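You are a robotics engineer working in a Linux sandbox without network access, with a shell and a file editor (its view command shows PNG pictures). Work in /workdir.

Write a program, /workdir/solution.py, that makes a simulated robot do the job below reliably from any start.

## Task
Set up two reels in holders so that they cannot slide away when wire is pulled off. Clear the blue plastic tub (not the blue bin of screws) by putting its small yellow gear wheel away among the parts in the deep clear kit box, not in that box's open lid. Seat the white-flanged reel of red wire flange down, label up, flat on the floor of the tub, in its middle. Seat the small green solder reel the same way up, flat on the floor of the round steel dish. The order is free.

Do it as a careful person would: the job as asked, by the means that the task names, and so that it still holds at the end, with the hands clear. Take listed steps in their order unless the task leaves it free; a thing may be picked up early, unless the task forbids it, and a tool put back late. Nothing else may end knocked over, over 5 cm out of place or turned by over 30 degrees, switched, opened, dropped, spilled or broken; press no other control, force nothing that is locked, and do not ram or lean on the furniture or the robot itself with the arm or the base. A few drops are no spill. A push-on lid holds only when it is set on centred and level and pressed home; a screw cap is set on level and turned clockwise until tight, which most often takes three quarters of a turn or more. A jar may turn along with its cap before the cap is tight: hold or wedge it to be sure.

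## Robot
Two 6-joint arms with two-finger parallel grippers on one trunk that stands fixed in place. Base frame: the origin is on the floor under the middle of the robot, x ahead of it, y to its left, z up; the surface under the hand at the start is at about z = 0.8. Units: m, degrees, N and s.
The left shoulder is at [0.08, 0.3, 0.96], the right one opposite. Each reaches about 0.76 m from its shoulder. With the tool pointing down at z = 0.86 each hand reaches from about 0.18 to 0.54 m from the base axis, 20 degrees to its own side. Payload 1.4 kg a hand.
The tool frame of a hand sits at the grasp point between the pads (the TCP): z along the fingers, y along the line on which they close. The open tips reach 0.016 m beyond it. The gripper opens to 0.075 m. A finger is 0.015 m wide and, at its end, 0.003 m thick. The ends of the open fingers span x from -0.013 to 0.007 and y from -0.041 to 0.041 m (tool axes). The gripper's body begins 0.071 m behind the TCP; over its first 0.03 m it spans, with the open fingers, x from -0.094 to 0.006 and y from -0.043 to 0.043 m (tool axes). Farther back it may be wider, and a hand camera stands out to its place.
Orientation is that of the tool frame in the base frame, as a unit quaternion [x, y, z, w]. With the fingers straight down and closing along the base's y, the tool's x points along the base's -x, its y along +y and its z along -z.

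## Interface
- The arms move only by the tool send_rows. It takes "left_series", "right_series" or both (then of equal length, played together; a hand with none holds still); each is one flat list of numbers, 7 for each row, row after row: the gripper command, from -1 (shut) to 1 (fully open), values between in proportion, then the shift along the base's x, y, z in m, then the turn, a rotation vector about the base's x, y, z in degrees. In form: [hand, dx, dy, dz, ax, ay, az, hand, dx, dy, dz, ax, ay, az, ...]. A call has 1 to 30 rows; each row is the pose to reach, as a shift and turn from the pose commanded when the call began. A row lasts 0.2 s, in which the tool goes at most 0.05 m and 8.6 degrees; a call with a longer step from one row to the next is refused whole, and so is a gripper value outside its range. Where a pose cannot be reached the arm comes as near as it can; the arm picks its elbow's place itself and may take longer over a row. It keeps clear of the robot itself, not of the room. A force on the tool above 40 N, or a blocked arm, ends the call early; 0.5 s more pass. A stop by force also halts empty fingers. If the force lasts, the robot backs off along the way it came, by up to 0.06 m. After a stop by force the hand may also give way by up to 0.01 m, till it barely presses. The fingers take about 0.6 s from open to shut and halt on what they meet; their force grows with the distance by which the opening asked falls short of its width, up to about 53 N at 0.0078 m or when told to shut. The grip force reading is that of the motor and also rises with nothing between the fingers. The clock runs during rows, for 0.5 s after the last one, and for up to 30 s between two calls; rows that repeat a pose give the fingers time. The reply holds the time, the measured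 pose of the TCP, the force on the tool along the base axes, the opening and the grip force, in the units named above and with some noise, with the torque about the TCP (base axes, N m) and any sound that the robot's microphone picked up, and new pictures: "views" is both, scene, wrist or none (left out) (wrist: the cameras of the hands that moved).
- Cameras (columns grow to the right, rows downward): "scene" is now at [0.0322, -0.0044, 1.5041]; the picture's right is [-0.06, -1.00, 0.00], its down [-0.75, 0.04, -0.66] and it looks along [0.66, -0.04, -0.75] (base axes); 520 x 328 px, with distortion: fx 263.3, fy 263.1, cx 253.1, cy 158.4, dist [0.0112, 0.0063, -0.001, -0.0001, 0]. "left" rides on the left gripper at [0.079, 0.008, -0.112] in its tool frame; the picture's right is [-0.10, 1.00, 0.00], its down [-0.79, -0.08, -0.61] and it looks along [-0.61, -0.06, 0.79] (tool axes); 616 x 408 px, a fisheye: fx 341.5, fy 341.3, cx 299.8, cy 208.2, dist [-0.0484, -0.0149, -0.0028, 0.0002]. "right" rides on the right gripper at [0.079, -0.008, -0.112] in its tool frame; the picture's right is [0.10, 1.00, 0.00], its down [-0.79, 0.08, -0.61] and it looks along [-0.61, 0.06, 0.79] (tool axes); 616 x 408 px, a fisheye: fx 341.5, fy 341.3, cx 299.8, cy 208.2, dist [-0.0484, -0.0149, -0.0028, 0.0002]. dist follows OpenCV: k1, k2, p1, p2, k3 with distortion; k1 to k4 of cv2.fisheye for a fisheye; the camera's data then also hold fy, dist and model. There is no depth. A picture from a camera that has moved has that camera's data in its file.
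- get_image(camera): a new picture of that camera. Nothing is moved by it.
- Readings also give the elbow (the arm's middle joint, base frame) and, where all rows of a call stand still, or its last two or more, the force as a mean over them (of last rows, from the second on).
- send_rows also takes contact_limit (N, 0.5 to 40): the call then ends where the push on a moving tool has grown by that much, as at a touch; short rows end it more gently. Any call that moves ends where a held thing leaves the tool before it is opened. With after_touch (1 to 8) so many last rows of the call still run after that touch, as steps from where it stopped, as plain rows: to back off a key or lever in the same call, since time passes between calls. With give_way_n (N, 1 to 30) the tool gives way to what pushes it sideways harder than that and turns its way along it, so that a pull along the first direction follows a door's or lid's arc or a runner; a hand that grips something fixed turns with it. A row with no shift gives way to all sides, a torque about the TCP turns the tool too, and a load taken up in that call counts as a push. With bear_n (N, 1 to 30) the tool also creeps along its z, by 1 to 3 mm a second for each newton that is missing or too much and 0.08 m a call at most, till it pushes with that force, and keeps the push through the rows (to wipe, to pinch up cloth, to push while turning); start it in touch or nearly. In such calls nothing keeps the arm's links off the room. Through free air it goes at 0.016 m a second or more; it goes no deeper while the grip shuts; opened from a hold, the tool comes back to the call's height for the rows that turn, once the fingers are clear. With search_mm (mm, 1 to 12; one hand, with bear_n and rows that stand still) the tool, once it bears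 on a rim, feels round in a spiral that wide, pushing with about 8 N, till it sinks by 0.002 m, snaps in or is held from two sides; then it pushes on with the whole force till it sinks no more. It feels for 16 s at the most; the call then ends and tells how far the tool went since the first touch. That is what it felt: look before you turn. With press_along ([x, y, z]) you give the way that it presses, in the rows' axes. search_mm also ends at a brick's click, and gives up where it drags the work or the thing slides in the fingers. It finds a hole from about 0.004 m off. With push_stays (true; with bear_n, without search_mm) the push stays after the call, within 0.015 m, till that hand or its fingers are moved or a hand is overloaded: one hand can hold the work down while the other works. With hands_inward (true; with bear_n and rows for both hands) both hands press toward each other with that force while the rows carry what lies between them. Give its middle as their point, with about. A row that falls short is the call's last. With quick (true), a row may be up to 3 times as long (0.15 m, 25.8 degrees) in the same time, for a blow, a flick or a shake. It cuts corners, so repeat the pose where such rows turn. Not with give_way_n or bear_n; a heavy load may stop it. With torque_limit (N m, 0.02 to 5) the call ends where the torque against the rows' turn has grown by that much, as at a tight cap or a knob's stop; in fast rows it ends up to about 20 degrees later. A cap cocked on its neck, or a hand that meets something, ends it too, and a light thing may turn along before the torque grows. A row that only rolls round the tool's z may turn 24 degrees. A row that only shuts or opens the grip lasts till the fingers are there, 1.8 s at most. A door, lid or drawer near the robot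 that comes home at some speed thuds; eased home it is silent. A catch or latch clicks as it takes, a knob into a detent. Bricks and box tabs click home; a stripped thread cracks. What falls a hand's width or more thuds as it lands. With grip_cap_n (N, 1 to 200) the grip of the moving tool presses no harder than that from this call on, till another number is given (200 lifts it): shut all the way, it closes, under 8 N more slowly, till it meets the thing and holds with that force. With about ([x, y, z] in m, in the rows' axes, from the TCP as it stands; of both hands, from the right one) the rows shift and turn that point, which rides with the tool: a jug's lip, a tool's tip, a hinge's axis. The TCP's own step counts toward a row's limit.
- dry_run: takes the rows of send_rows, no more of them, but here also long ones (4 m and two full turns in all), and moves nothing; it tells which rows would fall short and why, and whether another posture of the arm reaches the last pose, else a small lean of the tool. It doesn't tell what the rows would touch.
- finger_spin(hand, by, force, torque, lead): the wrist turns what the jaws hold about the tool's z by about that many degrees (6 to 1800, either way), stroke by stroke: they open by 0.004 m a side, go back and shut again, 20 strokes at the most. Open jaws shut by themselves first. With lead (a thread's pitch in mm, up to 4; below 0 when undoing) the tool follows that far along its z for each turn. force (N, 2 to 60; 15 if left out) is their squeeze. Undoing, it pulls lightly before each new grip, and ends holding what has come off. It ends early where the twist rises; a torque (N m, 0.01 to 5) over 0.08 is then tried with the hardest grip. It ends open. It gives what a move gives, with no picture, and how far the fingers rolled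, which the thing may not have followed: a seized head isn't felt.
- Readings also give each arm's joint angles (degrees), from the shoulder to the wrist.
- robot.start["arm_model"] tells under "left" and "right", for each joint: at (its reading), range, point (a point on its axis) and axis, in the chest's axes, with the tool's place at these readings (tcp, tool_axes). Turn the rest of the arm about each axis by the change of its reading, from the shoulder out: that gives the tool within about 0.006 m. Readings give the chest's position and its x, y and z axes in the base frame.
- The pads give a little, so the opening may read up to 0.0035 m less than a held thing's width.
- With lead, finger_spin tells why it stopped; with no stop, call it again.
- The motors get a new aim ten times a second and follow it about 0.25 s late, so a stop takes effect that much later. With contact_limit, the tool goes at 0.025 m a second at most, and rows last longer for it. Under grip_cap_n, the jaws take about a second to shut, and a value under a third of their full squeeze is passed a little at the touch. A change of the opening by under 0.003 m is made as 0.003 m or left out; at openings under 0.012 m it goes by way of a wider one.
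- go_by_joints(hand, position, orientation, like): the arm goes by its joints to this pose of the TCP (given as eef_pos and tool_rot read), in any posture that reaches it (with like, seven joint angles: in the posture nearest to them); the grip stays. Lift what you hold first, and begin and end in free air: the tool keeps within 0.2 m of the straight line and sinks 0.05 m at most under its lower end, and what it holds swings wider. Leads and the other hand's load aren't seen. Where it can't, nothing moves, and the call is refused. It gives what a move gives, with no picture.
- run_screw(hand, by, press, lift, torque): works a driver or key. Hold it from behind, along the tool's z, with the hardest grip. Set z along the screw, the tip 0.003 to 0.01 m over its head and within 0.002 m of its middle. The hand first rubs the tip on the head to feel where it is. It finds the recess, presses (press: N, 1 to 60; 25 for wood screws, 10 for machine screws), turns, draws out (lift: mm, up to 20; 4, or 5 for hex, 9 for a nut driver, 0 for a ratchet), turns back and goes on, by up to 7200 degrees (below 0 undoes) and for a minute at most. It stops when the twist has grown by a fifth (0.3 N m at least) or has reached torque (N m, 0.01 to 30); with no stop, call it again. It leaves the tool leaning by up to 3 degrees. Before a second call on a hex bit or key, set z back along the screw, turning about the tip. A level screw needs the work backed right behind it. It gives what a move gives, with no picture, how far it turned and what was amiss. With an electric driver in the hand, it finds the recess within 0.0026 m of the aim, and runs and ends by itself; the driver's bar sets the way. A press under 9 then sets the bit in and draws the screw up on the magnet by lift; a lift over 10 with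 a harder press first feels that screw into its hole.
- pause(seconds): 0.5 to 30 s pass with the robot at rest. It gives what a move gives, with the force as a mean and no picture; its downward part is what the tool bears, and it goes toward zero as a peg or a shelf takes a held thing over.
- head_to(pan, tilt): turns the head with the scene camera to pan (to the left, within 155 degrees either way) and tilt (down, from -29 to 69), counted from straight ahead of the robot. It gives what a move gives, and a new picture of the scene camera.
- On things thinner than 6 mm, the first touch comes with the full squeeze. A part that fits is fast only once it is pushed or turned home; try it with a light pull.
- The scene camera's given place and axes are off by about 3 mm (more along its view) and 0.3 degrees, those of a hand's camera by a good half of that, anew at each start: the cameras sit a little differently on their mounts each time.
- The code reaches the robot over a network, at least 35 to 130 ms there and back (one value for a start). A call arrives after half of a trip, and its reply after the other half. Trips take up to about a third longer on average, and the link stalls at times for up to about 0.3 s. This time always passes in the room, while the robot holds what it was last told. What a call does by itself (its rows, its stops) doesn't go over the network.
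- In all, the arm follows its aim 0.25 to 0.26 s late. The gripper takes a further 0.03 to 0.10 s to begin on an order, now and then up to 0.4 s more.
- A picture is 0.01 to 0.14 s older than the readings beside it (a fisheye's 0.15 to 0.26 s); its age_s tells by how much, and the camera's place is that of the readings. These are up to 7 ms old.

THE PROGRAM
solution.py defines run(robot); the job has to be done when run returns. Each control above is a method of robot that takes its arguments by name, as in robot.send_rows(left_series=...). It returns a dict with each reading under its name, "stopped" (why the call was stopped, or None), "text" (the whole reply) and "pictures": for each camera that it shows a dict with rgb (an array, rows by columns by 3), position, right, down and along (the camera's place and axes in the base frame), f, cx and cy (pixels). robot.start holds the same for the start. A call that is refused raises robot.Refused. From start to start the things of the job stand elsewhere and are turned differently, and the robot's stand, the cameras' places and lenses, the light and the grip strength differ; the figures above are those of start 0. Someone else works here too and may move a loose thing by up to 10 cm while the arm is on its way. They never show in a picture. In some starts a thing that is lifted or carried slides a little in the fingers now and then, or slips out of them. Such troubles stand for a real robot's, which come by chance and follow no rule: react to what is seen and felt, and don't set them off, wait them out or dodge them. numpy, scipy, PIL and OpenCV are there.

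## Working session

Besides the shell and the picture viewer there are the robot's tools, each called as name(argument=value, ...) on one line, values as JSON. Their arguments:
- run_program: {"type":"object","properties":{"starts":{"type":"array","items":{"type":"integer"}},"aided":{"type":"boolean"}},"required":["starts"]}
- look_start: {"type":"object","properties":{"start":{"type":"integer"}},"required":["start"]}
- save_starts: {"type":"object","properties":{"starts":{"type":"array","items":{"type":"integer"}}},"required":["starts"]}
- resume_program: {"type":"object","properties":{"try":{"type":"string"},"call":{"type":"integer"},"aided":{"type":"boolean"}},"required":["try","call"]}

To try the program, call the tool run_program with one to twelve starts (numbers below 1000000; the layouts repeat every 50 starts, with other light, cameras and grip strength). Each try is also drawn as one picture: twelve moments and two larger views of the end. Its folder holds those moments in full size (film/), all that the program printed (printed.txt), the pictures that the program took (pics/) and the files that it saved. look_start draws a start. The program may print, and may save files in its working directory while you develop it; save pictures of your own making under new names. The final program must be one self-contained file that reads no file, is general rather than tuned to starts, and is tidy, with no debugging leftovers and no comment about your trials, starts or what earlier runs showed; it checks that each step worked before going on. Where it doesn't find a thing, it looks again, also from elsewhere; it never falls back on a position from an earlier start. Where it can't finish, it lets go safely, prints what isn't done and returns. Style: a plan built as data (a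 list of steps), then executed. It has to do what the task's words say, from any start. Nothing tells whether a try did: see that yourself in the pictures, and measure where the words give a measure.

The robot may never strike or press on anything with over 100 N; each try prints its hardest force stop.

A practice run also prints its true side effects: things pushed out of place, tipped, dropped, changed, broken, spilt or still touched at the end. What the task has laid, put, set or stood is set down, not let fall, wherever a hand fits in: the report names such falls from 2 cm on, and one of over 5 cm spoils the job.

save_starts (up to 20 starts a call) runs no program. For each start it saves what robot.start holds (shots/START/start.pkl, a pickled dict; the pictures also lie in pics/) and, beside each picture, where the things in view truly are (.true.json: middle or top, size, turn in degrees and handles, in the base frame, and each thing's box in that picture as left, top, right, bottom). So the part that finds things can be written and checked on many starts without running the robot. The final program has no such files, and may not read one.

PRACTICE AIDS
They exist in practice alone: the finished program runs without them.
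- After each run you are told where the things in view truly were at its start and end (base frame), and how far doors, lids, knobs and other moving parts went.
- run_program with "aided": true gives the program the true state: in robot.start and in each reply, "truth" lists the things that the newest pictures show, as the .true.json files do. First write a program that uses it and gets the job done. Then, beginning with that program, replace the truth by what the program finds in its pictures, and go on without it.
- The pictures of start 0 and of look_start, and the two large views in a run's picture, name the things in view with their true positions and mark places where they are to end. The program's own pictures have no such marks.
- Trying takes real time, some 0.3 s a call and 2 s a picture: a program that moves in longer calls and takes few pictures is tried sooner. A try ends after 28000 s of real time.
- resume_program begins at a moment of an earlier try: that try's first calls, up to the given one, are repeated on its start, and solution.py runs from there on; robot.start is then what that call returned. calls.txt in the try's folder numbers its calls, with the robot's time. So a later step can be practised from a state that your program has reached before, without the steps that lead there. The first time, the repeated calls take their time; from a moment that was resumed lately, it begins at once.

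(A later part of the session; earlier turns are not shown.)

```bash
cd /workdir && cat sol/4_job.py; cat dev/rec.py dev/mk.sh dev/tr.sh dev/v.py dev/vt.py
```

```text
# --------------------------------------------------------------------- steps

@dataclass(frozen=True)
class Step:
    """Take a thing and set it down in a holder."""
    what: str
    kind: Kind
    holder: Kind
    spot: tuple         # where its foot is to be, in the holder's axes
    leeway: float       # how far from there it may end
    over: float         # how high above the spot it clears the holder
    pinch: float        # the height at which the fingers take it
    depth: float        # where that lies along the tool's z
    depth_leeway: float
    opening: float      # of the fingers around it
    flat: bool = True   # whether it has to go down level

    def grasp(self, thing, axes):
        """Where the TCP is to be to take the thing with these tool axes; the tips stay above its foot."""
        place = thing.world([0, 0, self.pinch]) - axes @ [-0.002, 0, self.depth]
        tips = place + axes @ [0.0055, 0, 0.016]
        return place + thing.up * np.maximum(0, -thing.local(tips)[..., 2:])

    def release(self, holder, load, axes):
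        """Where the TCP is to be when the held thing rests on the spot."""
        sunk = (axes @ load.up)[..., :2]
        rise = np.linalg.norm(sunk, axis=-1, keepdims=True) * self.kind.size[0] / 2
        return holder.world(self.spot) + UP * rise - axes @ load.foot

    def holds(self, thing, holder, doubt=0.0):
        """Whether a thing, as seen, is where this step is to bring it."""
        off = holder.local(thing.foot) - self.spot
        if not self.flat:
            return holder.covers(thing.foot, -0.012) and off[2] < 0.02
        return np.hypot(*off[:2]) < self.leeway + doubt and abs(off[2]) < 0.005 and thing.lean < 6


def grid(*ranges):
    return [values.ravel() for values in np.meshgrid(*ranges)]


def pose_cost(hand, terrain, places, axes, gap, rise):
    """How awkward tool poses are, together with those that much above them."""
    points = places[:, None] + hand_points(gap) @ axes.transpose(0, 2, 1)
    touching = np.maximum(0, -terrain.room(points, 0.002).min(axis=1) - 0.001)
    close = sum(ramp(terrain.room(points, margin), 0.008, -0.004).sum(axis=1) for margin in (0.006, 0.012, 0.02))
    return (hand.strain(places, axes) + hand.strain(places + UP * rise, axes)
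            + 1000 * touching + 0.05 * close + 0.3 * terrain.risk(points).sum(axis=1))


def levelled(axes, load):
    """Tool axes near the given ones in which the held thing stands upright."""
    return swing(axes @ load.up, UP) @ axes


def best_release(hand, step, holder, load, terrain):
    """The cost and the tool axes of the best way to set a held thing down."""
    heading = hand.arm.heading(holder.world(step.spot))
    if step.flat:
        start = levelled(tool_axes(heading, 20), load)
        axes = turn(np.arange(-180, 180, 5)[:, None] * UP) @ start
        cost = np.zeros(len(axes))
    else:
        axes = tool_axes(*grid(heading + np.arange(-60, 61, 10), np.arange(20, 71, 5), np.arange(-90, 91, 15)))
        cost = 6 * (1 - (axes @ load.up)[:, 2])
    cost = cost + pose_cost(hand, terrain, step.release(holder, load, axes), axes, step.opening, 0.7 * step.over)
    return cost.min(), axes[cost.argmin()]


def best_grasp(hand, step, thing, holder, terrain):
    """The cost and the tool axes of the best way to take a thing, with setting it down in mind."""
    options = []
    for tilt in range(10, 56, 5):
        axes = swing(UP, thing.up) @ tool_axes(hand.arm.heading(thing.foot) + np.arange(-180, 180, 5), tilt)
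        places = step.grasp(thing, axes)
        cost = pose_cost(hand, terrain, places, axes, step.opening, 0.04) + ((tilt - 15) / 20) ** 2
        best = cost.argmin()
        load = replace(thing, foot=(thing.foot - places[best]) @ axes[best], axes=axes[best].T @ thing.axes)
        later = best_release(hand, step, holder, load, terrain)[0] if step.flat else 0
        options.append((cost[best] + later, axes[best]))
    return min(options, key=lambda option: option[0])


def best_drag(hand, thing, terrain):
    """The cost and the tool axes of the best way to put the shut fingertips on top of a thing."""
    heading, tilt = grid(hand.arm.heading(thing.foot) + np.arange(-90, 91, 10), np.arange(10, 46, 5))
    axes = tool_axes(heading, tilt)
    cost = pose_cost(hand, terrain, thing.world(HUB) - axes @ TIPS, axes, 0, 0.03) + ((tilt - 10) / 20) ** 2
    return cost.min(), axes[cost.argmin()]


class Bench:
    """What has been seen on the bench."""

    def __init__(self):
        self.things, self.clutter = {}, None

    def __getitem__(self, kind):
        return self.things[kind]

    def terrain(self, without=None):
        return Terrain([thing for kind, thing in self.things.items() if kind is not without], self.clutter)

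    def holder_at(self, place, margin=0.0):
        """The holder that stands at a place, if any."""
        return next((self[kind] for kind in FLOORS if kind in self.things and self[kind].covers(place, margin)), None)

    def locate(self, view, kind, around, span, last=None):
        """The best match for a thing within a span around a place, or None."""
        def matches(view, z, around, span, start):
            starts = guesses_of(view, kind, z, around, span) + ([start] if start else [])
            return [refine(view, start) for start in starts]

        if kind in FIXTURES:
            return best_of(matches(view, last.foot[2] if last else TABLE, around, span, last))
        solid = Terrain([self[fixed] for fixed in (SUPPLY, BOX) if fixed in self.things])
        found = [thing for thing in matches(view, TABLE, around, span, last) if solid.room(thing.foot, 0) > -0.025]
        for holder in (self[fixed] for fixed in FLOORS if fixed in self.things):
            if holder.covers(around, span) and (holder.kind is not BOX or kind is GEAR):
                inner = view.into(holder) if holder.kind is TUB else view
                inside = matches(inner, holder.foot[2] + FLOORS[holder.kind], holder.foot, max(holder.kind.size) / 2,
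                                 last if last and holder.covers(last.foot) else None)
                inside = best_of([thing for thing in inside if holder.covers(thing.foot)])
                if inside:
                    found = [inside] + [thing for thing in found if not holder.covers(thing.foot, 0.01)]
        return best_of([thing for thing in found if apart(thing.foot, around) < span])

    def scan(self, view, before):
        """Take from a view of the head camera the things that aren't known yet."""
        for kind in FIXTURES + LOOSE:
            if kind not in self.things:
                last = before.get(kind)
                thing = self.locate(view, kind, (0.3, 0.0, TABLE), 0.65 if kind in FIXTURES else 0.56, last)
                if thing:
                    self.things[kind] = thing
        if self.clutter is None:
            view.hide([thing.world(np.vstack([points, points * [1, 1, 0]]))
                       for thing in self.things.values() for points in thing.kind.solids], 2)
            self.clutter = Terrain.clutter_in(view)


class Job:
    """The robot at work."""
    HEAD_POSES = ((0, 54), (-25, 50), (25, 50), (0, 66))
    TOO_AWKWARD = 25

    def __init__(self, robot):
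        self.robot, self.bench = robot, Bench()
        self.hands = [Hand(robot, side) for side in ("left", "right")]

    def survey(self, needed):
        """Find the things with the head camera, from several head poses if those needed don't show."""
        self.clear_hands()
        before, self.bench = self.bench.things, Bench()
        for pan, tilt in self.HEAD_POSES:
            view = View(self.robot.head_to(pan=pan, tilt=tilt)["pictures"]["scene"])
            view.hide([hand.hull() for hand in self.hands], 2)
            self.bench.scan(view, before)
            if all(kind in self.bench.things for kind in needed):
                return

    def clear_hands(self, but=None):
        for hand in self.hands:
            if hand is not but:
                hand.park(self.bench.terrain())

    def see(self, hand, view, kind, upright=True):
        """Find a thing again in a hand's view."""
        last = self.bench[kind]
        thing = self.bench.locate(view, kind, last.foot, 0.14, last)
        if not thing:
            raise Stuck(f"the {kind.name} doesn't show in the {hand.side} hand's camera")
        self.bench.things[kind] = hand.level_by(thing) if upright else thing
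        return self.bench[kind]

    def see_loose(self, hand, kind):
        """Look at a thing that lies on the bench or in a holder."""
        view, last = hand.look(), self.bench[kind]
        holder = self.bench.holder_at(last.foot, kind.size[0] / 2)
        if holder:
            self.see(hand, view.without([last.world(kind.solids[0])]), holder.kind)
            view = hand.align(view)
        thing = self.see(hand, view, kind, upright=not holder and kind is not GEAR)
        if holder and kind is not GEAR:
            thing = best_of([thing] + [refine(view, start) for start in leanings(thing, 20)])
        if thing.lean < (12 if kind is GEAR else 3):
            thing = replace(thing, axes=np.eye(3))
        self.bench.things[kind] = thing
        return thing

    def see_held(self, hand, view):
        """Find how the held thing lies in the fingers."""
        held = fit(view, hand.held, (16, 12, 8, 4, 2, 2), lean=8, rise=0.006, slide=0.006)
        if held.score > 0.6 * held.kind.sure:
            hand.hold(held)

    def see_holder(self, hand, kind):
        """Look at the held thing and at the holder under it."""
        view = hand.look()
        self.see_held(hand, view.into(self.bench[kind]) if kind is TUB else view)
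        return self.see(hand, view.without([hand.held.world(hand.load.kind.solids[0])], 3), kind)

    def approach(self, step):
        """Bring the better hand over the thing, following it if it moves. Gives the hand and its axes."""
        hands = self.hands
        for _ in range(7):
            thing, terrain = self.bench[step.kind], self.bench.terrain(step.kind)
            tub = self.bench.holder_at(thing.foot)
            cornered = step.kind is GEAR and tub and tub.kind is TUB and not tub.covers(thing.foot, -0.028)
            cost, axes, hand = min(((*(best_drag(hand, thing, terrain) if cornered else
                                       best_grasp(hand, step, thing, self.bench[step.holder], terrain)), hand)
                                    for hand in hands), key=lambda option: option[0])
            if cost > self.TOO_AWKWARD:
                raise Stuck(f"no hand can get at the {step.kind.name}")
            self.clear_hands(but=hand)
            hand.opening = 0 if cornered else step.opening
            hover = hand.within_reach(step.grasp(thing, axes) + UP * 0.06, axes)
            arrived = len(hands) == 1 and apart(hover, hand.place) < 0.03
            if arrived and np.linalg.norm(turn_between(hand.axes, axes)) < 15:
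                if not cornered:
                    return hand, axes
                self.drag(hand, step.kind, axes, tub.foot)
            else:
                hand.travel(hover, axes, self.bench.terrain())
            self.see_loose(hand, step.kind)
            hands = [hand]
        raise Stuck(f"the {step.kind.name} doesn't stay where it can be taken")

    def drag(self, hand, kind, axes, goal):
        """Press the shut fingertips lightly on a thing and draw it to a place."""
        hand.set_opening(0)
        thing = self.bench[kind]
        way = at_height(goal - thing.foot, 0)
        touch = thing.world(HUB) + 0.003 * unit(way) - axes @ TIPS
        hand.settle(touch + UP * 0.03, axes, (0.002, 0.001))
        hand.lower(touch + UP * 0.008, axes)
        for _ in range(3):
            if hand.lower(at_height(touch, min(touch[2], hand.place[2]) - 0.007), axes) > 0.005:
                break
        hand.move(hand.place + way + 0.004 * unit(way), pace=0.006)
        self.bench.things[kind] = replace(thing, foot=thing.foot + way)
        hand.rise(touch[2] + 0.04)

    def pick(self, hand, step, axes):
        """Line the fingers up over the thing, lower them around it and shut them."""
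        slack = (step.opening - step.kind.size[0]) / 2
        thing = self.bench[step.kind]
        for _ in range(5):
            hand.settle(step.grasp(thing, axes) + UP * 0.03, axes, (0.003, 0.25 * slack))
            last, thing = thing, self.see_loose(hand, step.kind)
            if apart(last.foot, thing.foot) > 0.012:
                raise Moved(f"the {step.kind.name} has moved")
            miss = (step.grasp(thing, axes) + UP * 0.03 - hand.place) @ axes
            if abs(miss[1]) < 0.35 * slack and np.linalg.norm(turn_between(hand.axes, axes)) < 2:
                break
        for _ in range(4):
            hand.lower(step.grasp(thing, axes), axes)
            last, thing = thing, self.see_loose(hand, step.kind)
            miss = step.grasp(thing, axes) - hand.place
            if apart(last.foot, thing.foot) > 0.012 or abs(miss @ axes[:, 1]) > slack + 0.001:
                raise Moved(f"the {step.kind.name} isn't between the fingers")
            if miss[2] > -step.depth_leeway and apart(miss, (0, 0)) < 0.005:
                break
        else:
            raise Stuck(f"the fingers don't go down around the {step.kind.name}")
        hand.set_opening(0)
        if abs(hand.gap - step.kind.size[0]) > 0.006:
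            hand.set_opening(step.opening)
            raise Stuck(f"the fingers missed the {step.kind.name}")
        hand.hold(self.bench.things.pop(step.kind))
        hand.rise(hand.place[2] + 0.008)
        holder = self.bench.holder_at(thing.foot)
        view = hand.look()
        self.see_held(hand, view.into(holder) if holder and holder.kind is TUB else view)

    def carry(self, hand, step):
        """Bring the held thing over its spot, following the holder if it moves. Gives the tool's axes."""
        for _ in range(4):
            holder, terrain = self.bench[step.holder], self.bench.terrain()
            cost, axes = best_release(hand, step, holder, hand.load, terrain)
            if cost > self.TOO_AWKWARD:
                raise Stuck(f"the hand can't get at the {step.holder.name}")
            hand.travel(step.release(holder, hand.load, axes) + UP * step.over, axes, terrain)
            if apart(self.see_holder(hand, step.holder).foot, holder.foot) < 0.02:
                return best_release(hand, step, self.bench[step.holder], hand.load, self.bench.terrain())[1]
        raise Stuck(f"the {step.holder.name} keeps moving")

    def put(self, hand, step, axes):
        """Lower the held thing onto its spot, looking on the way, and let go once it rests there."""
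        def goal(rise):
            return hand.within_reach(step.release(self.bench[step.holder], hand.load, axes) + UP * rise, axes)

        within = 0.25 * step.leeway
        for rise in (step.over - 0.006, 0.01):
            for _ in range(4):
                axes = levelled(axes, hand.load) if step.flat else axes
                if rise < 0.02 and hand.place[2] > goal(rise)[2] + 0.008:
                    hand.lower(goal(rise), axes)
                else:
                    hand.settle(goal(rise), axes, (within, within))
                self.see_holder(hand, step.holder)
                if apart(goal(rise), hand.place) < 1.5 * within and (hand.held.lean < 2.5 or not step.flat):
                    break
        pressed = 0.0
        for _ in range(3):
            before = hand.place[2]
            pressed += max(0.0, hand.lower(goal(-0.003), axes))
            self.see_holder(hand, step.holder)
            if hand.place[2] - goal(0)[2] < 0.0015 or before - hand.place[2] < 0.001:
                break
        if hand.place[2] - goal(0)[2] > (0.005 if step.flat else 0.015):
            raise Stuck(f"the {step.kind.name} doesn't go down into the {step.holder.name}")
        self.let_go(hand, step, pressed)

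    def let_go(self, hand, step, pressed):
        """Take the push off the thing that has been set down, open the fingers and lift them clear."""
        hand.move(hand.place + UP * min(pressed, 0.008))
        self.bench.things[step.kind], hand.load = hand.held, None
        hand.set_opening(step.opening)
        hand.rise(hand.place[2] + 0.035)

    def check(self, hand, step):
        """Make sure with the hand's camera that the thing rests where it should."""
        if not step.holds(self.see_loose(hand, step.kind), self.bench[step.holder]):
            raise Stuck(f"the {step.kind.name} didn't come to rest in its place")

    def carry_out(self, step):
        self.survey((step.kind, step.holder))
        for kind in (step.kind, step.holder):
            if kind not in self.bench.things:
                raise Stuck(f"the {kind.name} is nowhere to be seen")
        for kind, thing in self.bench.things.items():
            if kind in LOOSE and kind is not step.kind and self.bench[step.holder].covers(thing.foot):
                raise Stuck(f"the {kind.name} is in the {step.holder.name}")
        for _ in range(3):
            hand, axes = self.approach(step)
            try:
                self.pick(hand, step, axes)
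                break
            except Moved:
                hand.rise(self.bench[step.kind].foot[2] + 0.07)
        else:
            raise Stuck(f"the {step.kind.name} keeps moving")
        self.put(hand, step, self.carry(hand, step))
        self.check(hand, step)


PLAN = [
    Step("gear wheel in the kit box", GEAR, BOX, spot=(-0.04, -0.031, BOX_FLOOR), leeway=0.012, over=0.04,
         pinch=0.002, depth=0.016, depth_leeway=0.0012, opening=0.038, flat=False),
    Step("wire reel in the tub", WIRE, TUB, spot=(0, 0, TUB_FLOOR), leeway=0.005, over=0.044,
         pinch=0.0436, depth=-0.002, depth_leeway=0.003, opening=OPEN),
    Step("solder reel in the dish", SOLDER, DISH, spot=(0, 0, DISH_FLOOR), leeway=0.015, over=0.028,
         pinch=0.0255, depth=0.0, depth_leeway=0.003, opening=0.064),
]


def run(robot):
    job = Job(robot)
    for step in PLAN:
        for _ in range(3):
            try:
                job.carry_out(step)
                break
            except Stuck as trouble:
                print(f"{step.what}: {trouble}")
                if any(hand.load for hand in job.hands):
                    return
    job.survey(())


# ---- dev recording (not part of the final program)
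import pickle as _pk, traceback as _tb, time as _time
_run = run
np.set_printoptions(precision=1, suppress=True, linewidth=220)
_LOG = []; _TXT = []
def _say(s): _TXT.append(f"{len(_LOG)-1:3d} {s}")
class _Rec:
    def __init__(s, robot):
        s._r = robot; s.start = robot.start; s.Refused = robot.Refused; _LOG.append(("start", {}, robot.start, {}))
    def __getattr__(s, name):
        f = getattr(s._r, name)
        def call(**k):
            rep = f(**k); _LOG.append((name, k, rep, {})); return rep
        return call
def _wrap(cls, name, after):
    f = getattr(cls, name)
    def g(*a, **k):
        return after(f, *a, **k)
    setattr(cls, name, g)
def _send(f, h, poses, **o):
    p0 = h.place
    try: return f(h, poses, **o)
    finally:
        r = h.reading; want = poses[-1][0]
        _say(f"{h.side[0]} t={r['t']:.1f} n={len(poses)} d={want*1000} w={poses[-1][1]} err={(h.place-p0-want)*1000} at={h.place*1000} F={np.array(r[h.side+'_wrist_force'])} gap={h.gap*1000:.1f} g={r[h.side+'_grip_force']} {o or ''} {r['stopped'] or ''} {[k for k in r if 'reach' in k] or ''}")
_wrap(Hand, "send", _send)
def _look(f, h):
    v = f(h); _LOG[-1][3].update(side=h.side, eye=v.eye.copy(), axes=v.axes.copy(), place=h.place, tool=h.axes, gap=h.gap, fits=[]); return v
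_wrap(Hand, "look", _look)
_fit0 = fit
def fit(view, start, reaches, *a, **k):
    t = _fit0(view, start, reaches, *a, **k)
    if t.kind.name != "fingers":
        _LOG[-1][3].setdefault("fits", []).append((t.kind.name, start.foot, start.axes, t.foot, t.axes, t.score, view.eye.copy(), view.axes.copy()))
    return t
def _see(f, job, hand, view, kind, *a, **k):
    last = job.bench.things[kind]; t = f(job, hand, view, kind, *a, **k)
    _say(f"   see {kind.name} s={t.score:.2f} at={t.foot*1000} moved={(t.foot-last.foot)*1000} lean={t.lean:.1f} skew={turn_between(np.eye(3), hand.skew)} top_in_tool={(t.top-hand.place)@hand.axes*1000}"); return t
_wrap(Job, "see", _see)
def _held(f, job, hand, view):
    f(job, hand, view); _say(f"   held s={hand.load.score:.2f} top={hand.load.top*1000} up={hand.load.up*57.3} foot={hand.held.foot*1000} lean={hand.held.lean:.1f}")
_wrap(Job, "see_held", _held)
def _survey(f, job, *a, **k):
    f(job, *a, **k); _say("SURVEY " + "; ".join(f"{k.name} {t.foot*1000} {t.score:.2f}" for k, t in job.bench.things.items()))
_wrap(Job, "survey", _survey)
def _phase(n):
    def g(f, *a, **k):
        _say("== " + n); return f(*a, **k)
    return g
for _n in ("approach", "drag", "pick", "carry", "put", "let_go", "check"): _wrap(Job, _n, _phase(_n))
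def _desc(name):
    f = globals()[name]
    def g(hand, *a):
        c, A = f(hand, *a)
        import inspect
        if inspect.stack()[1].function != "best_grasp":
            e = Rotation.from_matrix(A).as_euler("ZYZ", degrees=True); _say(f"   {name} {hand.side} cost={c:.1f} head={e[0]:.0f} tilt={180-e[1]:.0f} roll={e[2]:.0f}")
        return c, A
    globals()[name] = g
_desc("best_grasp"); _desc("best_drag"); _desc("best_release")
_print = print
def print(*a): _say("!! " + " ".join(map(str, a))); _print(len(_LOG) - 1, *a)
def run(robot):
    try: _run(_Rec(robot))
    except Exception: _say(_tb.format_exc()); _print(_tb.format_exc()[-900:])
    finally:
        _pk.dump(_LOG, open("log.pkl", "wb")); open("trace.txt", "w").write("\n".join(_TXT) + "\n")
#!/bin/bash
cd /workdir
if [ "$1" = final ]; then cat sol/[0-9]_*.py > solution.py; else cat sol/[0-9]_*.py dev/rec.py $2 > solution.py; fi
python3 -c "import ast;ast.parse(open('solution.py').read())" && wc -l solution.py
#!/bin/bash
# tr.sh run from to : compact trace
d=$(ls -d /workdir/runs/*$1 | tail -1)
grep -v "n=1 d=\[0. 0. 0.\]" $d/trace.txt | awk -v a=${2:-0} -v b=${3:-9999} '$1>=a && $1<=b' | sed -E "s/ +/ /g; s/\[ /[/g; s/ \]/]/g; s/\. / /g; s/\.\]/]/g; s/ t=[0-9.]+//; s/ g=[0-9.]+//; s/\{'contact_limit': 12\}/CL/; s/top_in_tool/tit/; s/ lean=0.0//" | cut -c1-${W:-200}
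# v.py run cols scale idx... : pictures at log indices with the best fits drawn (scale<0: no overlay; crop WxH via env C)
exec(open('/workdir/dev/vt.py').read())
import os
run=glob.glob(f'/workdir/runs/*{sys.argv[1]}')[-1]; L=pickle.load(open(run+'/log.pkl','rb'))
K={k.name:k for k in NAMES.values()}; ims=[]; sc=float(sys.argv[3]); C=os.environ.get('C')
for i in map(int,sys.argv[4:]):
    name,k,rep,ex=L[i]; c,p=list(rep['pictures'].items())[0]; v=View(p); best={}
    for f in ex.get('fits',[]):
        if f[0] not in best or f[5]>best[f[0]][5]: best[f[0]]=f
    im=cv2.resize(np.clip(v.rgb[:,:,::-1]*200,0,255).astype(np.uint8),None,fx=abs(sc),fy=abs(sc),interpolation=cv2.INTER_CUBIC); A=[]
    for n,f in best.items():
        v.eye,v.axes=f[6],f[7]
        for pts,nn,a,b in Outline(v,Thing(K[n],f[3],f[4])).borders():
            uv=(v.project(pts)+.5)*abs(sc)-.5; A.append(uv)
            if sc>0:
                for u in uv: cv2.circle(im,(int(u[0]*4),int(u[1]*4)),3,(0,255,255) if a!='yellow' else (255,0,0),-1,cv2.LINE_AA,2)
    if C:
        x0,y0,x1,y1=[int(int(t)*abs(sc)) for t in C.split(',')]; im=im[y0:y1,x0:x1].copy()
    ims.append(label(im,f'{i} '+' '.join(f'{n[:4]} {f[5]:.2f}' for n,f in best.items())))
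H,W=max(i.shape[0] for i in ims),max(i.shape[1] for i in ims)
mont([cv2.copyMakeBorder(i,0,H-i.shape[0],0,W-i.shape[1],0) for i in ims],int(sys.argv[2]))
import sys,time,pickle,json,glob
sys.path.insert(0,'/workdir/dev')
exec(''.join(open(f).read() for f in sorted(glob.glob('/workdir/sol/[0-9]_*.py'))))
from lg import pics
np.set_printoptions(precision=1,suppress=True,linewidth=200)
NAMES={'wire reel':WIRE,'solder reel':SOLDER,'gear wheel':GEAR,'plastic cell tub':TUB,'steel parts dish':DISH,'deep kit box':BOX,'bench power supply':SUPPLY}
def true_thing(t):
    k=NAMES[t['name']]; yaw=t['yaw']+(180 if k is BOX else 90 if k is SUPPLY else 0)
    return Thing(k,np.array(t['centre'][:2]+[t['foot_top_z'][0]]),turn(UP*yaw))
def show(view,things,sc=2,crop=True,size=None,hid=True):
    im=np.clip(view.rgb[:,:,::-1]*200,0,255).astype(np.uint8)
    if hid: im[view.open==0]=im[view.open==0]//2+np.uint8([60,0,60])
    im=cv2.resize(im,None,fx=sc,fy=sc,interpolation=cv2.INTER_CUBIC); A=[]
    for th in things:
        if th is None: continue
        for pts,n,a,b in Outline(view,th).borders():
            uv=(view.project(pts)+.5)*sc-.5; A.append(uv)
            for u in uv: cv2.circle(im,(int(u[0]*4),int(u[1]*4)),3,(0,255,255) if a!='yellow' else (255,0,0),-1,cv2.LINE_AA,2)
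    if size:
        A=np.vstack(A) if A else np.array([[im.shape[1]/2,im.shape[0]/2]]); c=(A.min(0)+A.max(0))/2
        im=cv2.getRectSubPix(im,size,(float(int(c[0]))+.5*(1-size[0]%2),float(int(c[1]))+.5*(1-size[1]%2)))
    return im
def mont(ims,cols,f='/workdir/tmp/m.png'):
    ims=list(ims)
    while len(ims)%cols: ims.append(ims[0]*0)
    cv2.imwrite(f,np.vstack([np.hstack(ims[i:i+cols]) for i in range(0,len(ims),cols)]))
def label(im,s): cv2.putText(im,s,(3,14),0,.45,(0,0,255),1,cv2.LINE_AA); return im
def toolof(r,h): return np.array(r[h+'_eef_pos']),Rotation.from_quat(r[h+'_tool_rot']).as_matrix()
```

```bash
cd /workdir && ls runs dev shots | head -120; cat dev/t_dish2.py; W=170 dev/tr.sh 007_start0 0 200 | head -150
```

```text
dev:
arm0.py
e1.py
e2.py
explib.py
geo.py
lg.py
mk.sh
mp.py
rec.py
t_dish.py
t_dish2.py
t_mount.py
t_plan.py
t_scan.py
t_scene.py
t_sup.py
tr.sh
tune.py
v.py
vt.py
x1.py

runs:
003_start0
004_start1
004_start2
004_start4
004_start9
005_start0
006_start0
007_start0
007_start9

shots:
0
1
10
11
12
13
14
15
16
17
18
19
2
20
21
22
23
24
25
26
27
28
29
3
30
31
32
33
34
35
36
37
38
39
4
5
6
7
8
9
exec(open('/workdir/dev/vt.py').read())
V=[]
for run in('004_start1','004_start2','004_start4'):
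    for i,tag,c,p,r,T in pics(run,('left',)):
        if tag=='steel parts dish':
            P,R=toolof(r,c); v=View(p); v.hide([q@R.T+P for q in hand_parts(r[c+'_finger_gap'])])
            th=true_thing(T[tag]); G=ring_guess(v,DISH,.8,th.foot,.12); V.append((v,fit(v,G[0],(6,4,2,2),4,.006)))
Rs=np.arange(.044,.068,.0005); Zs=np.arange(.004,.036,.001); S=np.zeros((len(Zs),len(Rs)))
for v,f in V:
  for a,z in enumerate(Zs):
    for b,R in enumerate(Rs):
        px=v.project(f.world(cylinder(R,z))); al=unit(np.roll(px,1,0)-np.roll(px,-1,0)); ac=np.c_[al[:,1],-al[:,0]]
        d=abs(sample(v.grey,px+ac)-sample(v.grey,px-ac))-abs(sample(v.grey,px+al)-sample(v.grey,px-al)); o=sample(v.open,px)>.99
        S[a,b]+=np.clip(d[o],-.08,.08).mean()
from scipy.ndimage import maximum_filter
for a,b in zip(*np.where((S==maximum_filter(S,5))&(S>.5*S.max()))): print(Zs[a],Rs[b],S[a,b]/len(V))
 1 l n=7 d=[-134.4 118.3 130.5] w=[2.1 -10.5 19.8] err=[0.7 -0.2 -4.6] at=[260.7 419.6 1015.4] F=[0.4 0.1 -1.9] gap=74.9 
 2 r n=7 d=[-138 -120.8 135.8] w=[-1.3 -9.7 -20.4] err=[-0.4 -2 -0.6] at=[259.6 -422.2 1019.4] F=[3.1 -3 2.5] gap=74.9 
 3 SURVEY power supply [560.8 -411.4 800] 0.86; kit box [713.5 -81 800] 0.63; tub [479.6 -75.7 800] 0.92; dish [498.5 148 800] 0.95; wire reel [367.9 -234.7 800] 0.85; so
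 3 == approach
 3 best_grasp left cost=2.4 head=-22 tilt=30 roll=0
 3 best_grasp right cost=1.5 head=13 tilt=15 roll=-0
 4 r n=12 d=[212.9 345.1 -138.5] w=[-0.3 -5.5 33.1] err=[1.6 2.9 3.6] at=[474.1 -74.2 884.5] F=[-4.1 -3.2 0.6] gap=38.0 
 6 see tub s=0.97 at=[475.8 -79.7 800.4] moved=[-3.8 -4.1 0.4] skew=[4 1.7 -1.1] tit=[11.7 -2.9 46.9]
 6 see gear wheel s=0.91 at=[477.4 -79.5 802.5] moved=[-1 -3.8 -1.5] lean=1.4 skew=[4 1.7 -1.1] tit=[17 -1.3 74.4]
 6 best_grasp right cost=2.3 head=13 tilt=10 roll=0
 6 == pick
 7 r n=2 d=[-1.4 -6.5 -34.6] w=[2.5 5.1 -0.2] err=[-0 -0 4.6] at=[472.7 -80.6 854.5] F=[-1.1 0.3 1.3] gap=38.0 
 8 r n=1 d=[0 0 -4.6] w=[0.3 0.3 -0.4] err=[0.3 0.6 -0.7] at=[473 -80 849.2] F=[-0.1 0.5 3.5] gap=38.0 
 10 see tub s=0.99 at=[477.8 -81.7 801.2] moved=[2 -2 0.7] skew=[4.3 1.8 -1.2] tit=[-2.3 -2.7 12.6]
 10 see gear wheel s=0.88 at=[479.5 -81.5 803.2] moved=[2.1 -1.9 0.8] lean=1.9 skew=[4.3 1.8 -1.2] tit=[0.6 -2.4 40.5]
 11 r n=1 d=[2 -2.5 1.5] w=[0.7 0 -0.4] err=[-1.2 -0.3 -3.1] at=[473.7 -82.8 847.6] F=[-5 -2.4 0.5] gap=38.0 
 12 r n=1 d=[1.2 0.3 3.1] w=[0.1 -0.5 0.1] err=[0.5 -0.3 -3] at=[475.4 -82.8 847.7] F=[1.3 0.6 0.5] gap=38.0 
 14 see tub s=0.98 at=[478.4 -81.9 801.9] moved=[0.6 -0.2 0.7] skew=[4.8 2.2 -1.3] tit=[-1.5 0.2 10.1]
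 14 see gear wheel s=0.88 at=[479.8 -81.8 804] moved=[0.3 -0.4 0.8] lean=2.3 skew=[4.8 2.2 -1.3] tit=[1.4 0.3 37.8]
 15 r n=3 d=[-0.2 -0.1 -26.2] w=[0.5 -0.6 0.2] err=[-0.2 -0 3.3] at=[475 -82.9 824.7] F=[6 3 -0.1] gap=38.0 CL 
 17 see tub s=0.99 at=[478.4 -81 803.1] moved=[-0 0.9 1.2] skew=[4.5 2.7 -1.2] tit=[-7 1.2 -14]
 17 see gear wheel s=0.82 at=[480.5 -80.9 803.7] moved=[0.6 1 -0.3] lean=2.8 skew=[4.5 2.7 -1.2] tit=[-4.3 0.9 15.3]
 18 r n=1 d=[1.6 1.3 -3] w=[-0.1 -0.3 -0.1] err=[-2 -0.6 1.8] at=[473.9 -82.5 822.9] F=[0.5 1.5 1.7] gap=38.0 CL 
 20 see tub s=0.97 at=[478.5 -80.6 802.7] moved=[0.1 0.4 -0.3] skew=[4.3 2.7 -1.2] tit=[-7.5 1.2 -14.9]
 20 see gear wheel s=0.80 at=[480.7 -80.2 803.3] moved=[0.2 0.6 -0.4] lean=2.9 skew=[4.3 2.7 -1.2] tit=[-5 0.8 14.6]
 21 r n=1 d=[2.1 1.4 -2.1] w=[-0.3 -0.4 -0.1] err=[0.9 -1.1 1.7] at=[477 -82.4 822.4] F=[-10.6 -4.3 0.9] gap=38.0 CL 
 23 see tub s=0.97 at=[480 -80 802.4] moved=[1.5 0.6 -0.3] skew=[4.2 2.7 -1.1] tit=[-5.9 1.4 -15]
 23 see gear wheel s=0.80 at=[483 -79.3 802] moved=[2.3 0.9 -1.3] lean=2.4 skew=[4.2 2.7 -1.1] tit=[-3.8 1.3 15.5]
 24 r n=1 d=[1.1 1.6 -3.2] w=[-0.2 0.1 0.2] err=[0.9 0.2 2.9] at=[479.2 -80.2 822.3] F=[-5.1 -2.6 1.5] gap=38.0 CL 
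 26 see tub s=0.99 at=[482 -78 802.2] moved=[2.1 1.9 -0.2] skew=[4.4 2.8 -1.2] tit=[-6.1 1.5 -15.1]
 26 see gear wheel s=0.79 at=[484.4 -77.6 802.6] moved=[1.4 1.7 0.6] lean=3.0 skew=[4.4 2.8 -1.2] tit=[-3.3 1.4 14.6]
 26 !! gear wheel in the kit box: the fingers don't go down around the gear wheel
 27 r n=2 d=[0 0 39.5] w=[0 0 0] err=[-3.4 -2.3 -20] at=[475.8 -82.5 841.8] F=[3.2 0.7 -2.1] gap=38.0 
 28 r n=2 d=[3.4 2.3 20] w=[0.9 -1.8 0.1] err=[2 1.8 3] at=[481.2 -78.4 864.8] F=[10.4 4.2 -0.3] gap=38.0 
 29 r n=12 d=[-221.2 -341.8 155.2] w=[0.1 0.7 -33] err=[2.4 1.5 1.8] at=[262.4 -418.7 1021.8] F=[-0.1 -1.1 -0.6] gap=38.0 
 30 SURVEY power supply [561.1 -410.7 800] 0.85; kit box [713.8 -80.9 800] 0.62; tub [482.6 -73.4 802.2] 0.92; dish [498.7 147.8 800] 0.96; wire reel [367.8 -234.8 800] 0
 30 == approach
 30 best_grasp left cost=2.3 head=-27 tilt=30 roll=0
 30 best_grasp right cost=1.4 head=8 tilt=15 roll=0
 31 r n=12 d=[212.1 343.9 -138.6] w=[-0.8 -4.6 28] err=[-1.1 -2.5 9.2] at=[473.4 -77.3 892.4] F=[-0.5 -0.9 0.2] gap=38.0 
 33 see tub s=0.98 at=[479.9 -77.8 801.1] moved=[-2.7 -4.3 -1.1] skew=[4.3 1.4 -1.2] tit=[10.3 -1.8 54.5]
 33 see gear wheel s=0.89 at=[481.7 -77.5 802.8] moved=[1.2 -3.6 -3.4] lean=1.4 skew=[4.3 1.4 -1.2] tit=[16.9 -2 82.1]
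 33 best_grasp right cost=2.7 head=13 tilt=10 roll=0
 33 == pick
 34 r n=3 d=[3.8 -1.3 -41.9] w=[-1.8 7.2 4.8] err=[0.9 1.8 0.6] at=[478 -76.8 850.9] F=[-11 -4.8 0] gap=38.0 
 35 r n=1 d=[-0.9 -1.8 -0.6] w=[0.6 0.3 -0.2] err=[1.4 1.2 1.2] at=[478.5 -77.4 851.5] F=[-1.6 -0.4 1.4] gap=38.0 
 37 see tub s=0.99 at=[482.2 -80 801.1] moved=[2.3 -2.2 -0.1] skew=[4.4 2 -1.2] tit=[-0.7 -3.2 14.6]
 37 see gear wheel s=0.88 at=[483.6 -79.6 803.4] moved=[1.9 -2.1 0.5] lean=1.8 skew=[4.4 2 -1.2] tit=[2.2 -3 42.2]
 38 r n=1 d=[0.5 -3.1 -0.6] w=[0.3 -0.5 0.1] err=[-2.3 -0.1 -6.3] at=[476.7 -80.7 844.5] F=[8.7 4.2 1.1] gap=38.0 
 39 r n=1 d=[2.3 0.1 6.3] w=[0.1 -1 -0.1] err=[-2.3 -0.4 -7.2] at=[476.7 -81 843.6] F=[4.3 3.7 -0.6] gap=38.0 
 40 r n=1 d=[2.3 0.4 7.2] w=[0.2 -0.9 -0.1] err=[-1.4 0.2 -2.4] at=[477.6 -80.4 848.4] F=[1.3 1.5 -1.9] gap=38.0 
 42 see tub s=0.99 at=[482.7 -80.2 801.7] moved=[0.5 -0.2 0.6] skew=[4.3 2.2 -1.2] tit=[-3.2 -1.1 11.3]
 42 see gear wheel s=0.88 at=[483.7 -79.7 804.5] moved=[0.1 -0.1 1.1] lean=2.5 skew=[4.3 2.2 -1.2] tit=[-0.1 -0.9 38.3]
 43 r n=3 d=[1.5 -0.4 -26.4] w=[-0.1 -0.6 -0] err=[4.3 0.5 12.2] at=[483.4 -80.2 834.1] F=[2.8 1.5 1.4] gap=38.0 CL 
 45 see tub s=0.99 at=[483.4 -80 801.4] moved=[0.7 0.2 -0.3] skew=[4.6 2.2 -1.2] tit=[-0.7 0.3 -3.1]
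 45 see gear wheel s=0.85 at=[485.2 -79.3 803.4] moved=[1.5 0.3 -1.1] lean=2.1 skew=[4.6 2.2 -1.2] tit=[2.7 0.5 24.8]
 46 r n=2 d=[-2.8 -0.1 -13.4] w=[-0.5 1.4 0.2] err=[0.6 0.4 5] at=[481.2 -80 825.8] F=[5.3 2.8 1.2] gap=38.0 CL 
 48 see tub s=0.99 at=[482.5 -79.1 802.6] moved=[-0.9 0.9 1.2] skew=[4.5 2.7 -1.2] tit=[-4 1.5 -12.9]
 48 see gear wheel s=0.82 at=[484.5 -78.8 803.2] moved=[-0.7 0.5 -0.1] lean=3.1 skew=[4.5 2.7 -1.2] tit=[-1 1.4 16.4]
 49 r n=1 d=[-1.4 1 -4.6] w=[-0.1 0.4 0.1] err=[0.5 -0 1.7] at=[480.4 -79.9 822.3] F=[-9.6 -5.6 0.8] gap=38.0 CL 
 51 see tub s=0.98 at=[481.9 -77.8 802.7] moved=[-0.6 1.3 0.1] skew=[4 2.7 -1.1] tit=[-4.7 1.8 -15.7]
 51 see gear wheel s=0.81 at=[484.9 -77.1 802.2] moved=[0.4 1.7 -1] lean=2.3 skew=[4 2.7 -1.1] tit=[-2.5 1.6 14.9]
 52 r n=1 d=[-0.2 1.7 -2.8] w=[-0.4 0.1 -0.1] err=[0 -1.2 2.7] at=[480.3 -79.4 822.3] F=[-2.7 -2.5 2.9] gap=38.0 CL 
 54 see tub s=0.99 at=[481.6 -77.2 802.6] moved=[-0.3 0.6 -0.1] skew=[4.1 2.7 -1.1] tit=[-4.6 2.2 -15.8]
 54 see gear wheel s=0.82 at=[484.2 -76.7 802.5] moved=[-0.6 0.4 0.2] lean=2.6 skew=[4.1 2.7 -1.1] tit=[-2.2 2 14.4]
 54 !! gear wheel in the kit box: the fingers don't go down around the gear wheel
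 55 r n=2 d=[0 0 39.7] w=[0 0 0] err=[-6.3 -3.1 -22] at=[474.1 -82.8 839.9] F=[-0.4 -0.4 -2.7] gap=38.0 
 56 r n=2 d=[6.3 3.1 22] w=[1.1 -2.3 0.1] err=[2.9 1.4 2.3] at=[483.3 -78.3 864.2] F=[-0.6 0.5 -1.9] gap=38.0 
 57 r n=12 d=[-223.3 -341.9 155.8] w=[-0.2 0.2 -32.9] err=[1.3 1.5 6.7] at=[261.3 -418.7 1026.7] F=[0.2 1 -2.6] gap=38.0 
 58 SURVEY power supply [560.5 -411.5 800] 0.86; kit box [713.3 -80.7 800] 0.64; tub [482.3 -73.3 802.6] 0.91; dish [498.4 148.2 800] 0.97; wire reel [367.7 -234.8 800] 0
 58 == approach
 58 best_grasp left cost=2.3 head=-22 tilt=30 roll=-0
 58 best_grasp right cost=1.4 head=3 tilt=15 roll=0
 59 r n=12 d=[213.5 345 -143.2] w=[-0.5 -4.2 23.5] err=[-1.9 -0.3 7.1] at=[472.9 -74 890.6] F=[-6.1 -2.8 -1.8] gap=38.0 
 61 see tub s=0.99 at=[479.8 -77.5 801.6] moved=[-2.5 -4.2 -1] skew=[4.3 0.7 -1.3] tit=[10.1 -4.3 52.6]
 61 see gear wheel s=0.90 at=[481.8 -77.4 803.3] moved=[0.9 -4.1 -3.3] lean=1.5 skew=[4.3 0.7 -1.3] tit=[16.7 -4.4 80.1]
 61 best_grasp right cost=2.6 head=3 tilt=10 roll=-0
 61 == pick
 62 r n=3 d=[4.2 -3.6 -39.9] w=[-0.8 8 -1.2] err=[1.9 2.2 0.4] at=[479 -75.4 851.2] F=[-8.8 -3.6 -0.7] gap=38.0 
 63 r n=1 d=[-1.9 -2.2 -0.4] w=[0.5 0.1 0] err=[-0.7 0.2 -5.9] at=[476.4 -77.4 844.9] F=[-1.4 -0.8 -0.1] gap=38.0 
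 64 r n=1 d=[0.7 -0.2 5.9] w=[0.2 -0.6 0.2] err=[-0.6 0 -4.7] at=[476.5 -77.6 846.1] F=[9.9 5.4 0.6] gap=38.0 
 65 r n=1 d=[0.6 -0 4.7] w=[0.1 -0.4 0.2] err=[-0.4 -0.8 -2.6] at=[476.7 -78.4 848.2] F=[0.8 0.1 -1.5] gap=38.0 
 67 see tub s=0.94 at=[482.5 -79.6 802.7] moved=[2.7 -2.1 1.1] skew=[4.9 1.3 -1.4] tit=[-4.1 -1.4 10.3]
 67 see gear wheel s=0.89 at=[485.1 -79.6 803.6] moved=[3.3 -2.2 0.3] lean=1.6 skew=[4.9 1.3 -1.4] tit=[-2.2 -1.1 39.4]
 68 r n=3 d=[3.5 -1.4 -27.2] w=[0.6 -0.9 -0.1] err=[1.6 -0 10.6] at=[481.9 -79.8 831.6] F=[-0.8 -0.4 0.5] gap=38.0 CL 
 70 see tub s=0.94 at=[483.2 -79.6 802.8] moved=[0.7 0 0.1] skew=[5.2 1.9 -1.4] tit=[-2.6 0.1 -6.7]
 70 see gear wheel s=0.84 at=[485.1 -79.6 803.8] moved=[-0 -0.1 0.2] lean=2.9 skew=[5.2 1.9 -1.4] tit=[0.5 0.1 22.1]
 71 r n=2 d=[-1.6 -0 -10.5] w=[0.1 0.2 0.2] err=[2.1 0.5 3.5] at=[482.4 -79.3 824.7] F=[1.3 1 1.3] gap=38.0 CL 
 73 see tub s=0.96 at=[483 -79.2 803.5] moved=[-0.2 0.4 0.8] skew=[5 2.1 -1.3] tit=[-3.5 0.2 -14.6]
 73 see gear wheel s=0.83 at=[485.3 -79.4 803.9] moved=[0.2 0.2 0] lean=3.2 skew=[5 2.1 -1.3] tit=[-0.5 -0.3 15.1]
 74 r n=1 d=[-1.8 -0.4 -3.3] w=[-0.4 0.4 0.1] err=[1.4 0.4 1.7] at=[481.9 -79.3 823] F=[-2.2 -0.8 2.5] gap=38.0 CL 
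 76 see tub s=0.96 at=[482.8 -78.9 803.5] moved=[-0.3 0.4 -0.1] skew=[4.7 2.1 -1.3] tit=[-3.8 0.7 -16]
 76 see gear wheel s=0.82 at=[485 -79 803.5] moved=[-0.2 0.4 -0.3] lean=3.2 skew=[4.7 2.1 -1.3] tit=[-1 0.1 13.9]
 77 r n=1 d=[-1.6 0.2 -2.1] w=[-0.7 0.4 -0.1] err=[1.2 0.4 2] at=[481.5 -78.8 822.9] F=[-1.9 -1.1 2.2] gap=38.0 CL 
 79 see tub s=0.96 at=[482 -78.1 803.1] moved=[-0.8 0.7 -0.4] skew=[4.4 2.1 -1.2] tit=[-3.4 0.8 -15.8]
 79 see gear wheel s=0.83 at=[484.3 -78.1 803.1] moved=[-0.7 0.9 -0.4] lean=3.3 skew=[4.4 2.1 -1.2] tit=[-0.7 0.4 14.1]
 79 !! gear wheel in the kit box: the fingers don't go down around the gear wheel
 80 r n=2 d=[0 0 39.2] w=[0 0 0] err=[-7.9 -3.7 -20.6] at=[473.6 -82.5 841.5] F=[-3.1 -1.8 -2.4] gap=38.0 
 81 r n=2 d=[7.9 3.7 20.6] w=[1.2 -2.6 0] err=[1 1.1 1.9] at=[482.5 -77.7 864] F=[-2.3 -1.1 -3.1] gap=38.0 
 82 r n=12 d=[-222.5 -342.5 156] w=[-0.4 0.6 -23.2] err=[0.4 1.4 6.7] at=[260.4 -418.8 1026.7] F=[-0.2 0.5 -2.3] gap=38.0 
 83 SURVEY power supply [560.7 -411 800] 0.86; kit box [712.5 -80.9 800] 0.64; tub [481.9 -73.6 803.1] 0.92; dish [498.6 147.9 800] 0.96; wire reel [367.9 -234.8 800] 0.8
 83 !! wire reel in the tub: the gear wheel is in the tub
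 84 SURVEY power supply [560.8 -411.3 800] 0.86; kit box [713 -80.7 800] 0.64; tub [481.9 -73.5 803.1] 0.92; dish [498.7 147.9 800] 0.95; wire reel [367.7 -234.9 800] 0.8
 84 !! wire reel in the tub: the gear wheel is in the tub
 85 SURVEY power supply [560.6 -410.4 800] 0.85; kit box [713 -80.8 800] 0.64; tub [482 -73.6 803.1] 0.92; dish [498.6 148.1 800] 0.96; wire reel [367.8 -234.8 800] 0.86;
 85 !! wire reel in the tub: the gear wheel is in the tub
 86 SURVEY power supply [560.8 -410.6 800] 0.86; kit box [713.5 -80.9 800] 0.63; tub [481.9 -73.6 803.1] 0.92; dish [498.6 147.9 800] 0.96; wire reel [367.8 -234.7 800] 0
 86 == approach
 86 best_grasp left cost=0.2 head=-18 tilt=15 roll=0
 86 best_grasp right cost=2.5 head=57 tilt=40 roll=0
 87 l n=8 d=[69.2 -206.6 -130.4] w=[-0.2 -5.7 -38] err=[0.2 -1.1 9.4] at=[330.1 211.9 894.4] F=[0.6 0.6 2] gap=64.0 
 89 see solder reel s=0.85 at=[333.3 213.9 794] moved=[1.5 1.5 -6] skew=[0.6 -2.6 -0.1] tit=[21.1 4.5 70.8]
 89 best_grasp left cost=0.8 head=-17 tilt=15 roll=0
 89 == pick
 90 l n=3 d=[1.4 2.5 -45.3] w=[2.3 3 0.8] err=[0.3 0.8 -1] at=[331.7 215.3 848] F=[0 0.4 1.5] gap=64.0 
 92 see solder reel s=0.86 at=[333.2 214 795.3] moved=[-0.1 0.1 1.3] skew=[0.5 -2.8 -0.1] tit=[5.2 -0.8 25.9]
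 93 l n=3 d=[-0.2 -0.6 -27.7] w=[-0.2 0.5 -0] err=[-0.6 0 0.1] at=[330.8 214.6 820.4] F=[0 1.2 1.4] gap=64.0 CL 
 95 see solder reel s=0.87 at=[332.7 214.1 795.7] moved=[-0.5 0.1 0.4] skew=[0.6 -2.5 -0.1] tit=[-2.3 0.1 -1.1]
 96 l n=3 d=[0 0 0] w=[0 0 0] err=[0.1 0 -0.7] at=[330.9 214.6 819.7] F=[-1 0.6 2.4] gap=50.2 
 97 l n=1 d=[0 0 11] w=[0 0 0] err=[-6.1 1.8 -9.3] at=[324.8 216.4 821.4] F=[-1.9 1.2 -2.6] gap=50.2 
 98 l n=1 d=[6.1 -1.8 9.3] w=[-0.5 -1.7 0.2] err=[1.5 -0.7 1.3] at=[332.4 213.9 832] F=[4.8 -0.1 -2.5] gap=50.2 
100 held s=0.87 top=[-2.2 0.1 -2.4] up=[-14.6 0.3 -55.4] foot=[333.8 213.8 808.5] lean=0.5
100 == carry
100 best_release left cost=0.4 head=-13 tilt=15 roll=1
101 l n=2 d=[0 0 36.7] w=[0 0 0] err=[0.2 0.2 -0.5] at=[332.7 214.3 868.2] F=[-2.7 1.8 -3.3] gap=50.2 
102 l n=9 d=[164.4 -66.2 -2.7] w=[0.1 -0 3.2] err=[3.1 1 6.9] at=[500.2 149.1 872.4] F=[-5.6 2.2 -1.4] gap=50.2 
104 held s=0.84 top=[-2 0.1 -2.2] up=[-14.7 -0 -55.4] foot=[502 148.7 848.8] lean=1.0
104 see dish s=0.92 at=[499.7 147.3 796.9] moved=[1 -0.6 -3.1] skew=[1.5 -2.1 -0.4] tit=[12.2 -0.9 43.9]
104 best_release left cost=0.3 head=-9 tilt=15 roll=-0
104 == put
105 l n=1 d=[-2 -1.6 -15.8] w=[1.2 0.3 5.1] err=[1 -1.8 2] at=[499.3 145.7 858.7] F=[1.1 0.4 0.9] gap=50.2 
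107 held s=0.79 top=[-2.1 0 -2.3] up=[-14.6 0.1 -55.4] foot=[500.9 145.5 835.1] lean=0.5
107 see dish s=0.87 at=[500.2 146.6 795.3] moved=[0.5 -0.7 -1.6] skew=[3.4 -2.9 -0.9] tit=[8.5 2.1 32.2]
108 l n=2 d=[-0.5 1.1 -15.7] w=[2.1 1.1 -0.2] err=[-2.8 0.3 -4] at=[495.9 147.1 839] F=[-6.8 2 -0.7] gap=50.2 CL 
110 held s=0.74 top=[-2.7 0.1 -2.2] up=[-14 0.1 -55.6] foot=[497.6 146.5 815.4] lean=0.1
110 see dish s=0.96 at=[500.7 147.7 796.4] moved=[0.5 1 1] skew=[2.5 -1.3 -0.6] tit=[-2 1.5 13.4]
111 l n=1 d=[2.8 1.2 -7.8] w=[-1.2 -2.2 -0.1] err=[1.7 -1.5 3.9] at=[500.1 146.4 835.1] F=[5.6 -1.7 2.6] gap=50.2 CL 
113 held s=0.76 top=[-2.5 0.1 -2.2] up=[-14.1 0.4 -55.5] foot=[502.2 146.7 811.1] lean=0.3
113 see dish s=0.93 at=[499.9 149.5 798.5] moved=[-0.8 1.9 2.2] skew=[1 -2.7 -0.3] tit=[2.4 2.3 5.9]
113 == let_go
114 l n=1 d=[0 0 3.9] w=[0 0 0] err=[0 -0.2 -3.7] at=[500.2 146.7 835] F=[3.5 -2.1 0] gap=50.2 
115 l n=3 d=[0 0 0] w=[0 0 0] err=[-0.1 -0.5 -0.1] at=[500.1 146.2 834.9] F=[0 -0.4 0.3] gap=64.4 
116 l n=2 d=[0 0 38] w=[0 0 0] err=[-2.5 2.1 -7.1] at=[497.6 148.3 865.8] F=[-0.4 -0.8 -2.8] gap=64.4 
117 l n=1 d=[2.5 -2.1 7.1] w=[-0.1 -0.5 -0] err=[0.9 0.3 1.1] at=[501 146.5 874] F=[-2.4 1.5 -1.7] gap=64.4 
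117 == check
119 see dish s=0.82 at=[499.8 149.6 797.8] moved=[-0.1 0.1 -0.7] skew=[1 -1.7 -0.2] tit=[13.8 1.3 44.3]
119 see solder reel s=0.80 at=[501.3 146.2 810] moved=[-1.5 -0.8 -1.4] lean=0.5 skew=[1 -1.7 -0.2] tit=[9.4 -1.5 36.5]
120 l n=11 d=[-241 273.3 145.9] w=[-2.4 5.1 29.4] err=[4.1 0.4 3.8] at=[264.1 420.2 1023.8] F=[0.3 -1.6 -2.7] gap=64.4 
121 SURVEY power supply [560.7 -411.1 800] 0.85; kit box [713 -80.6 800] 0.64; tub [482 -73.5 803.1] 0.92; dish [499.7 148.6 797.8] 0.96; wire reel [368 -234.9 800] 0.87;
```

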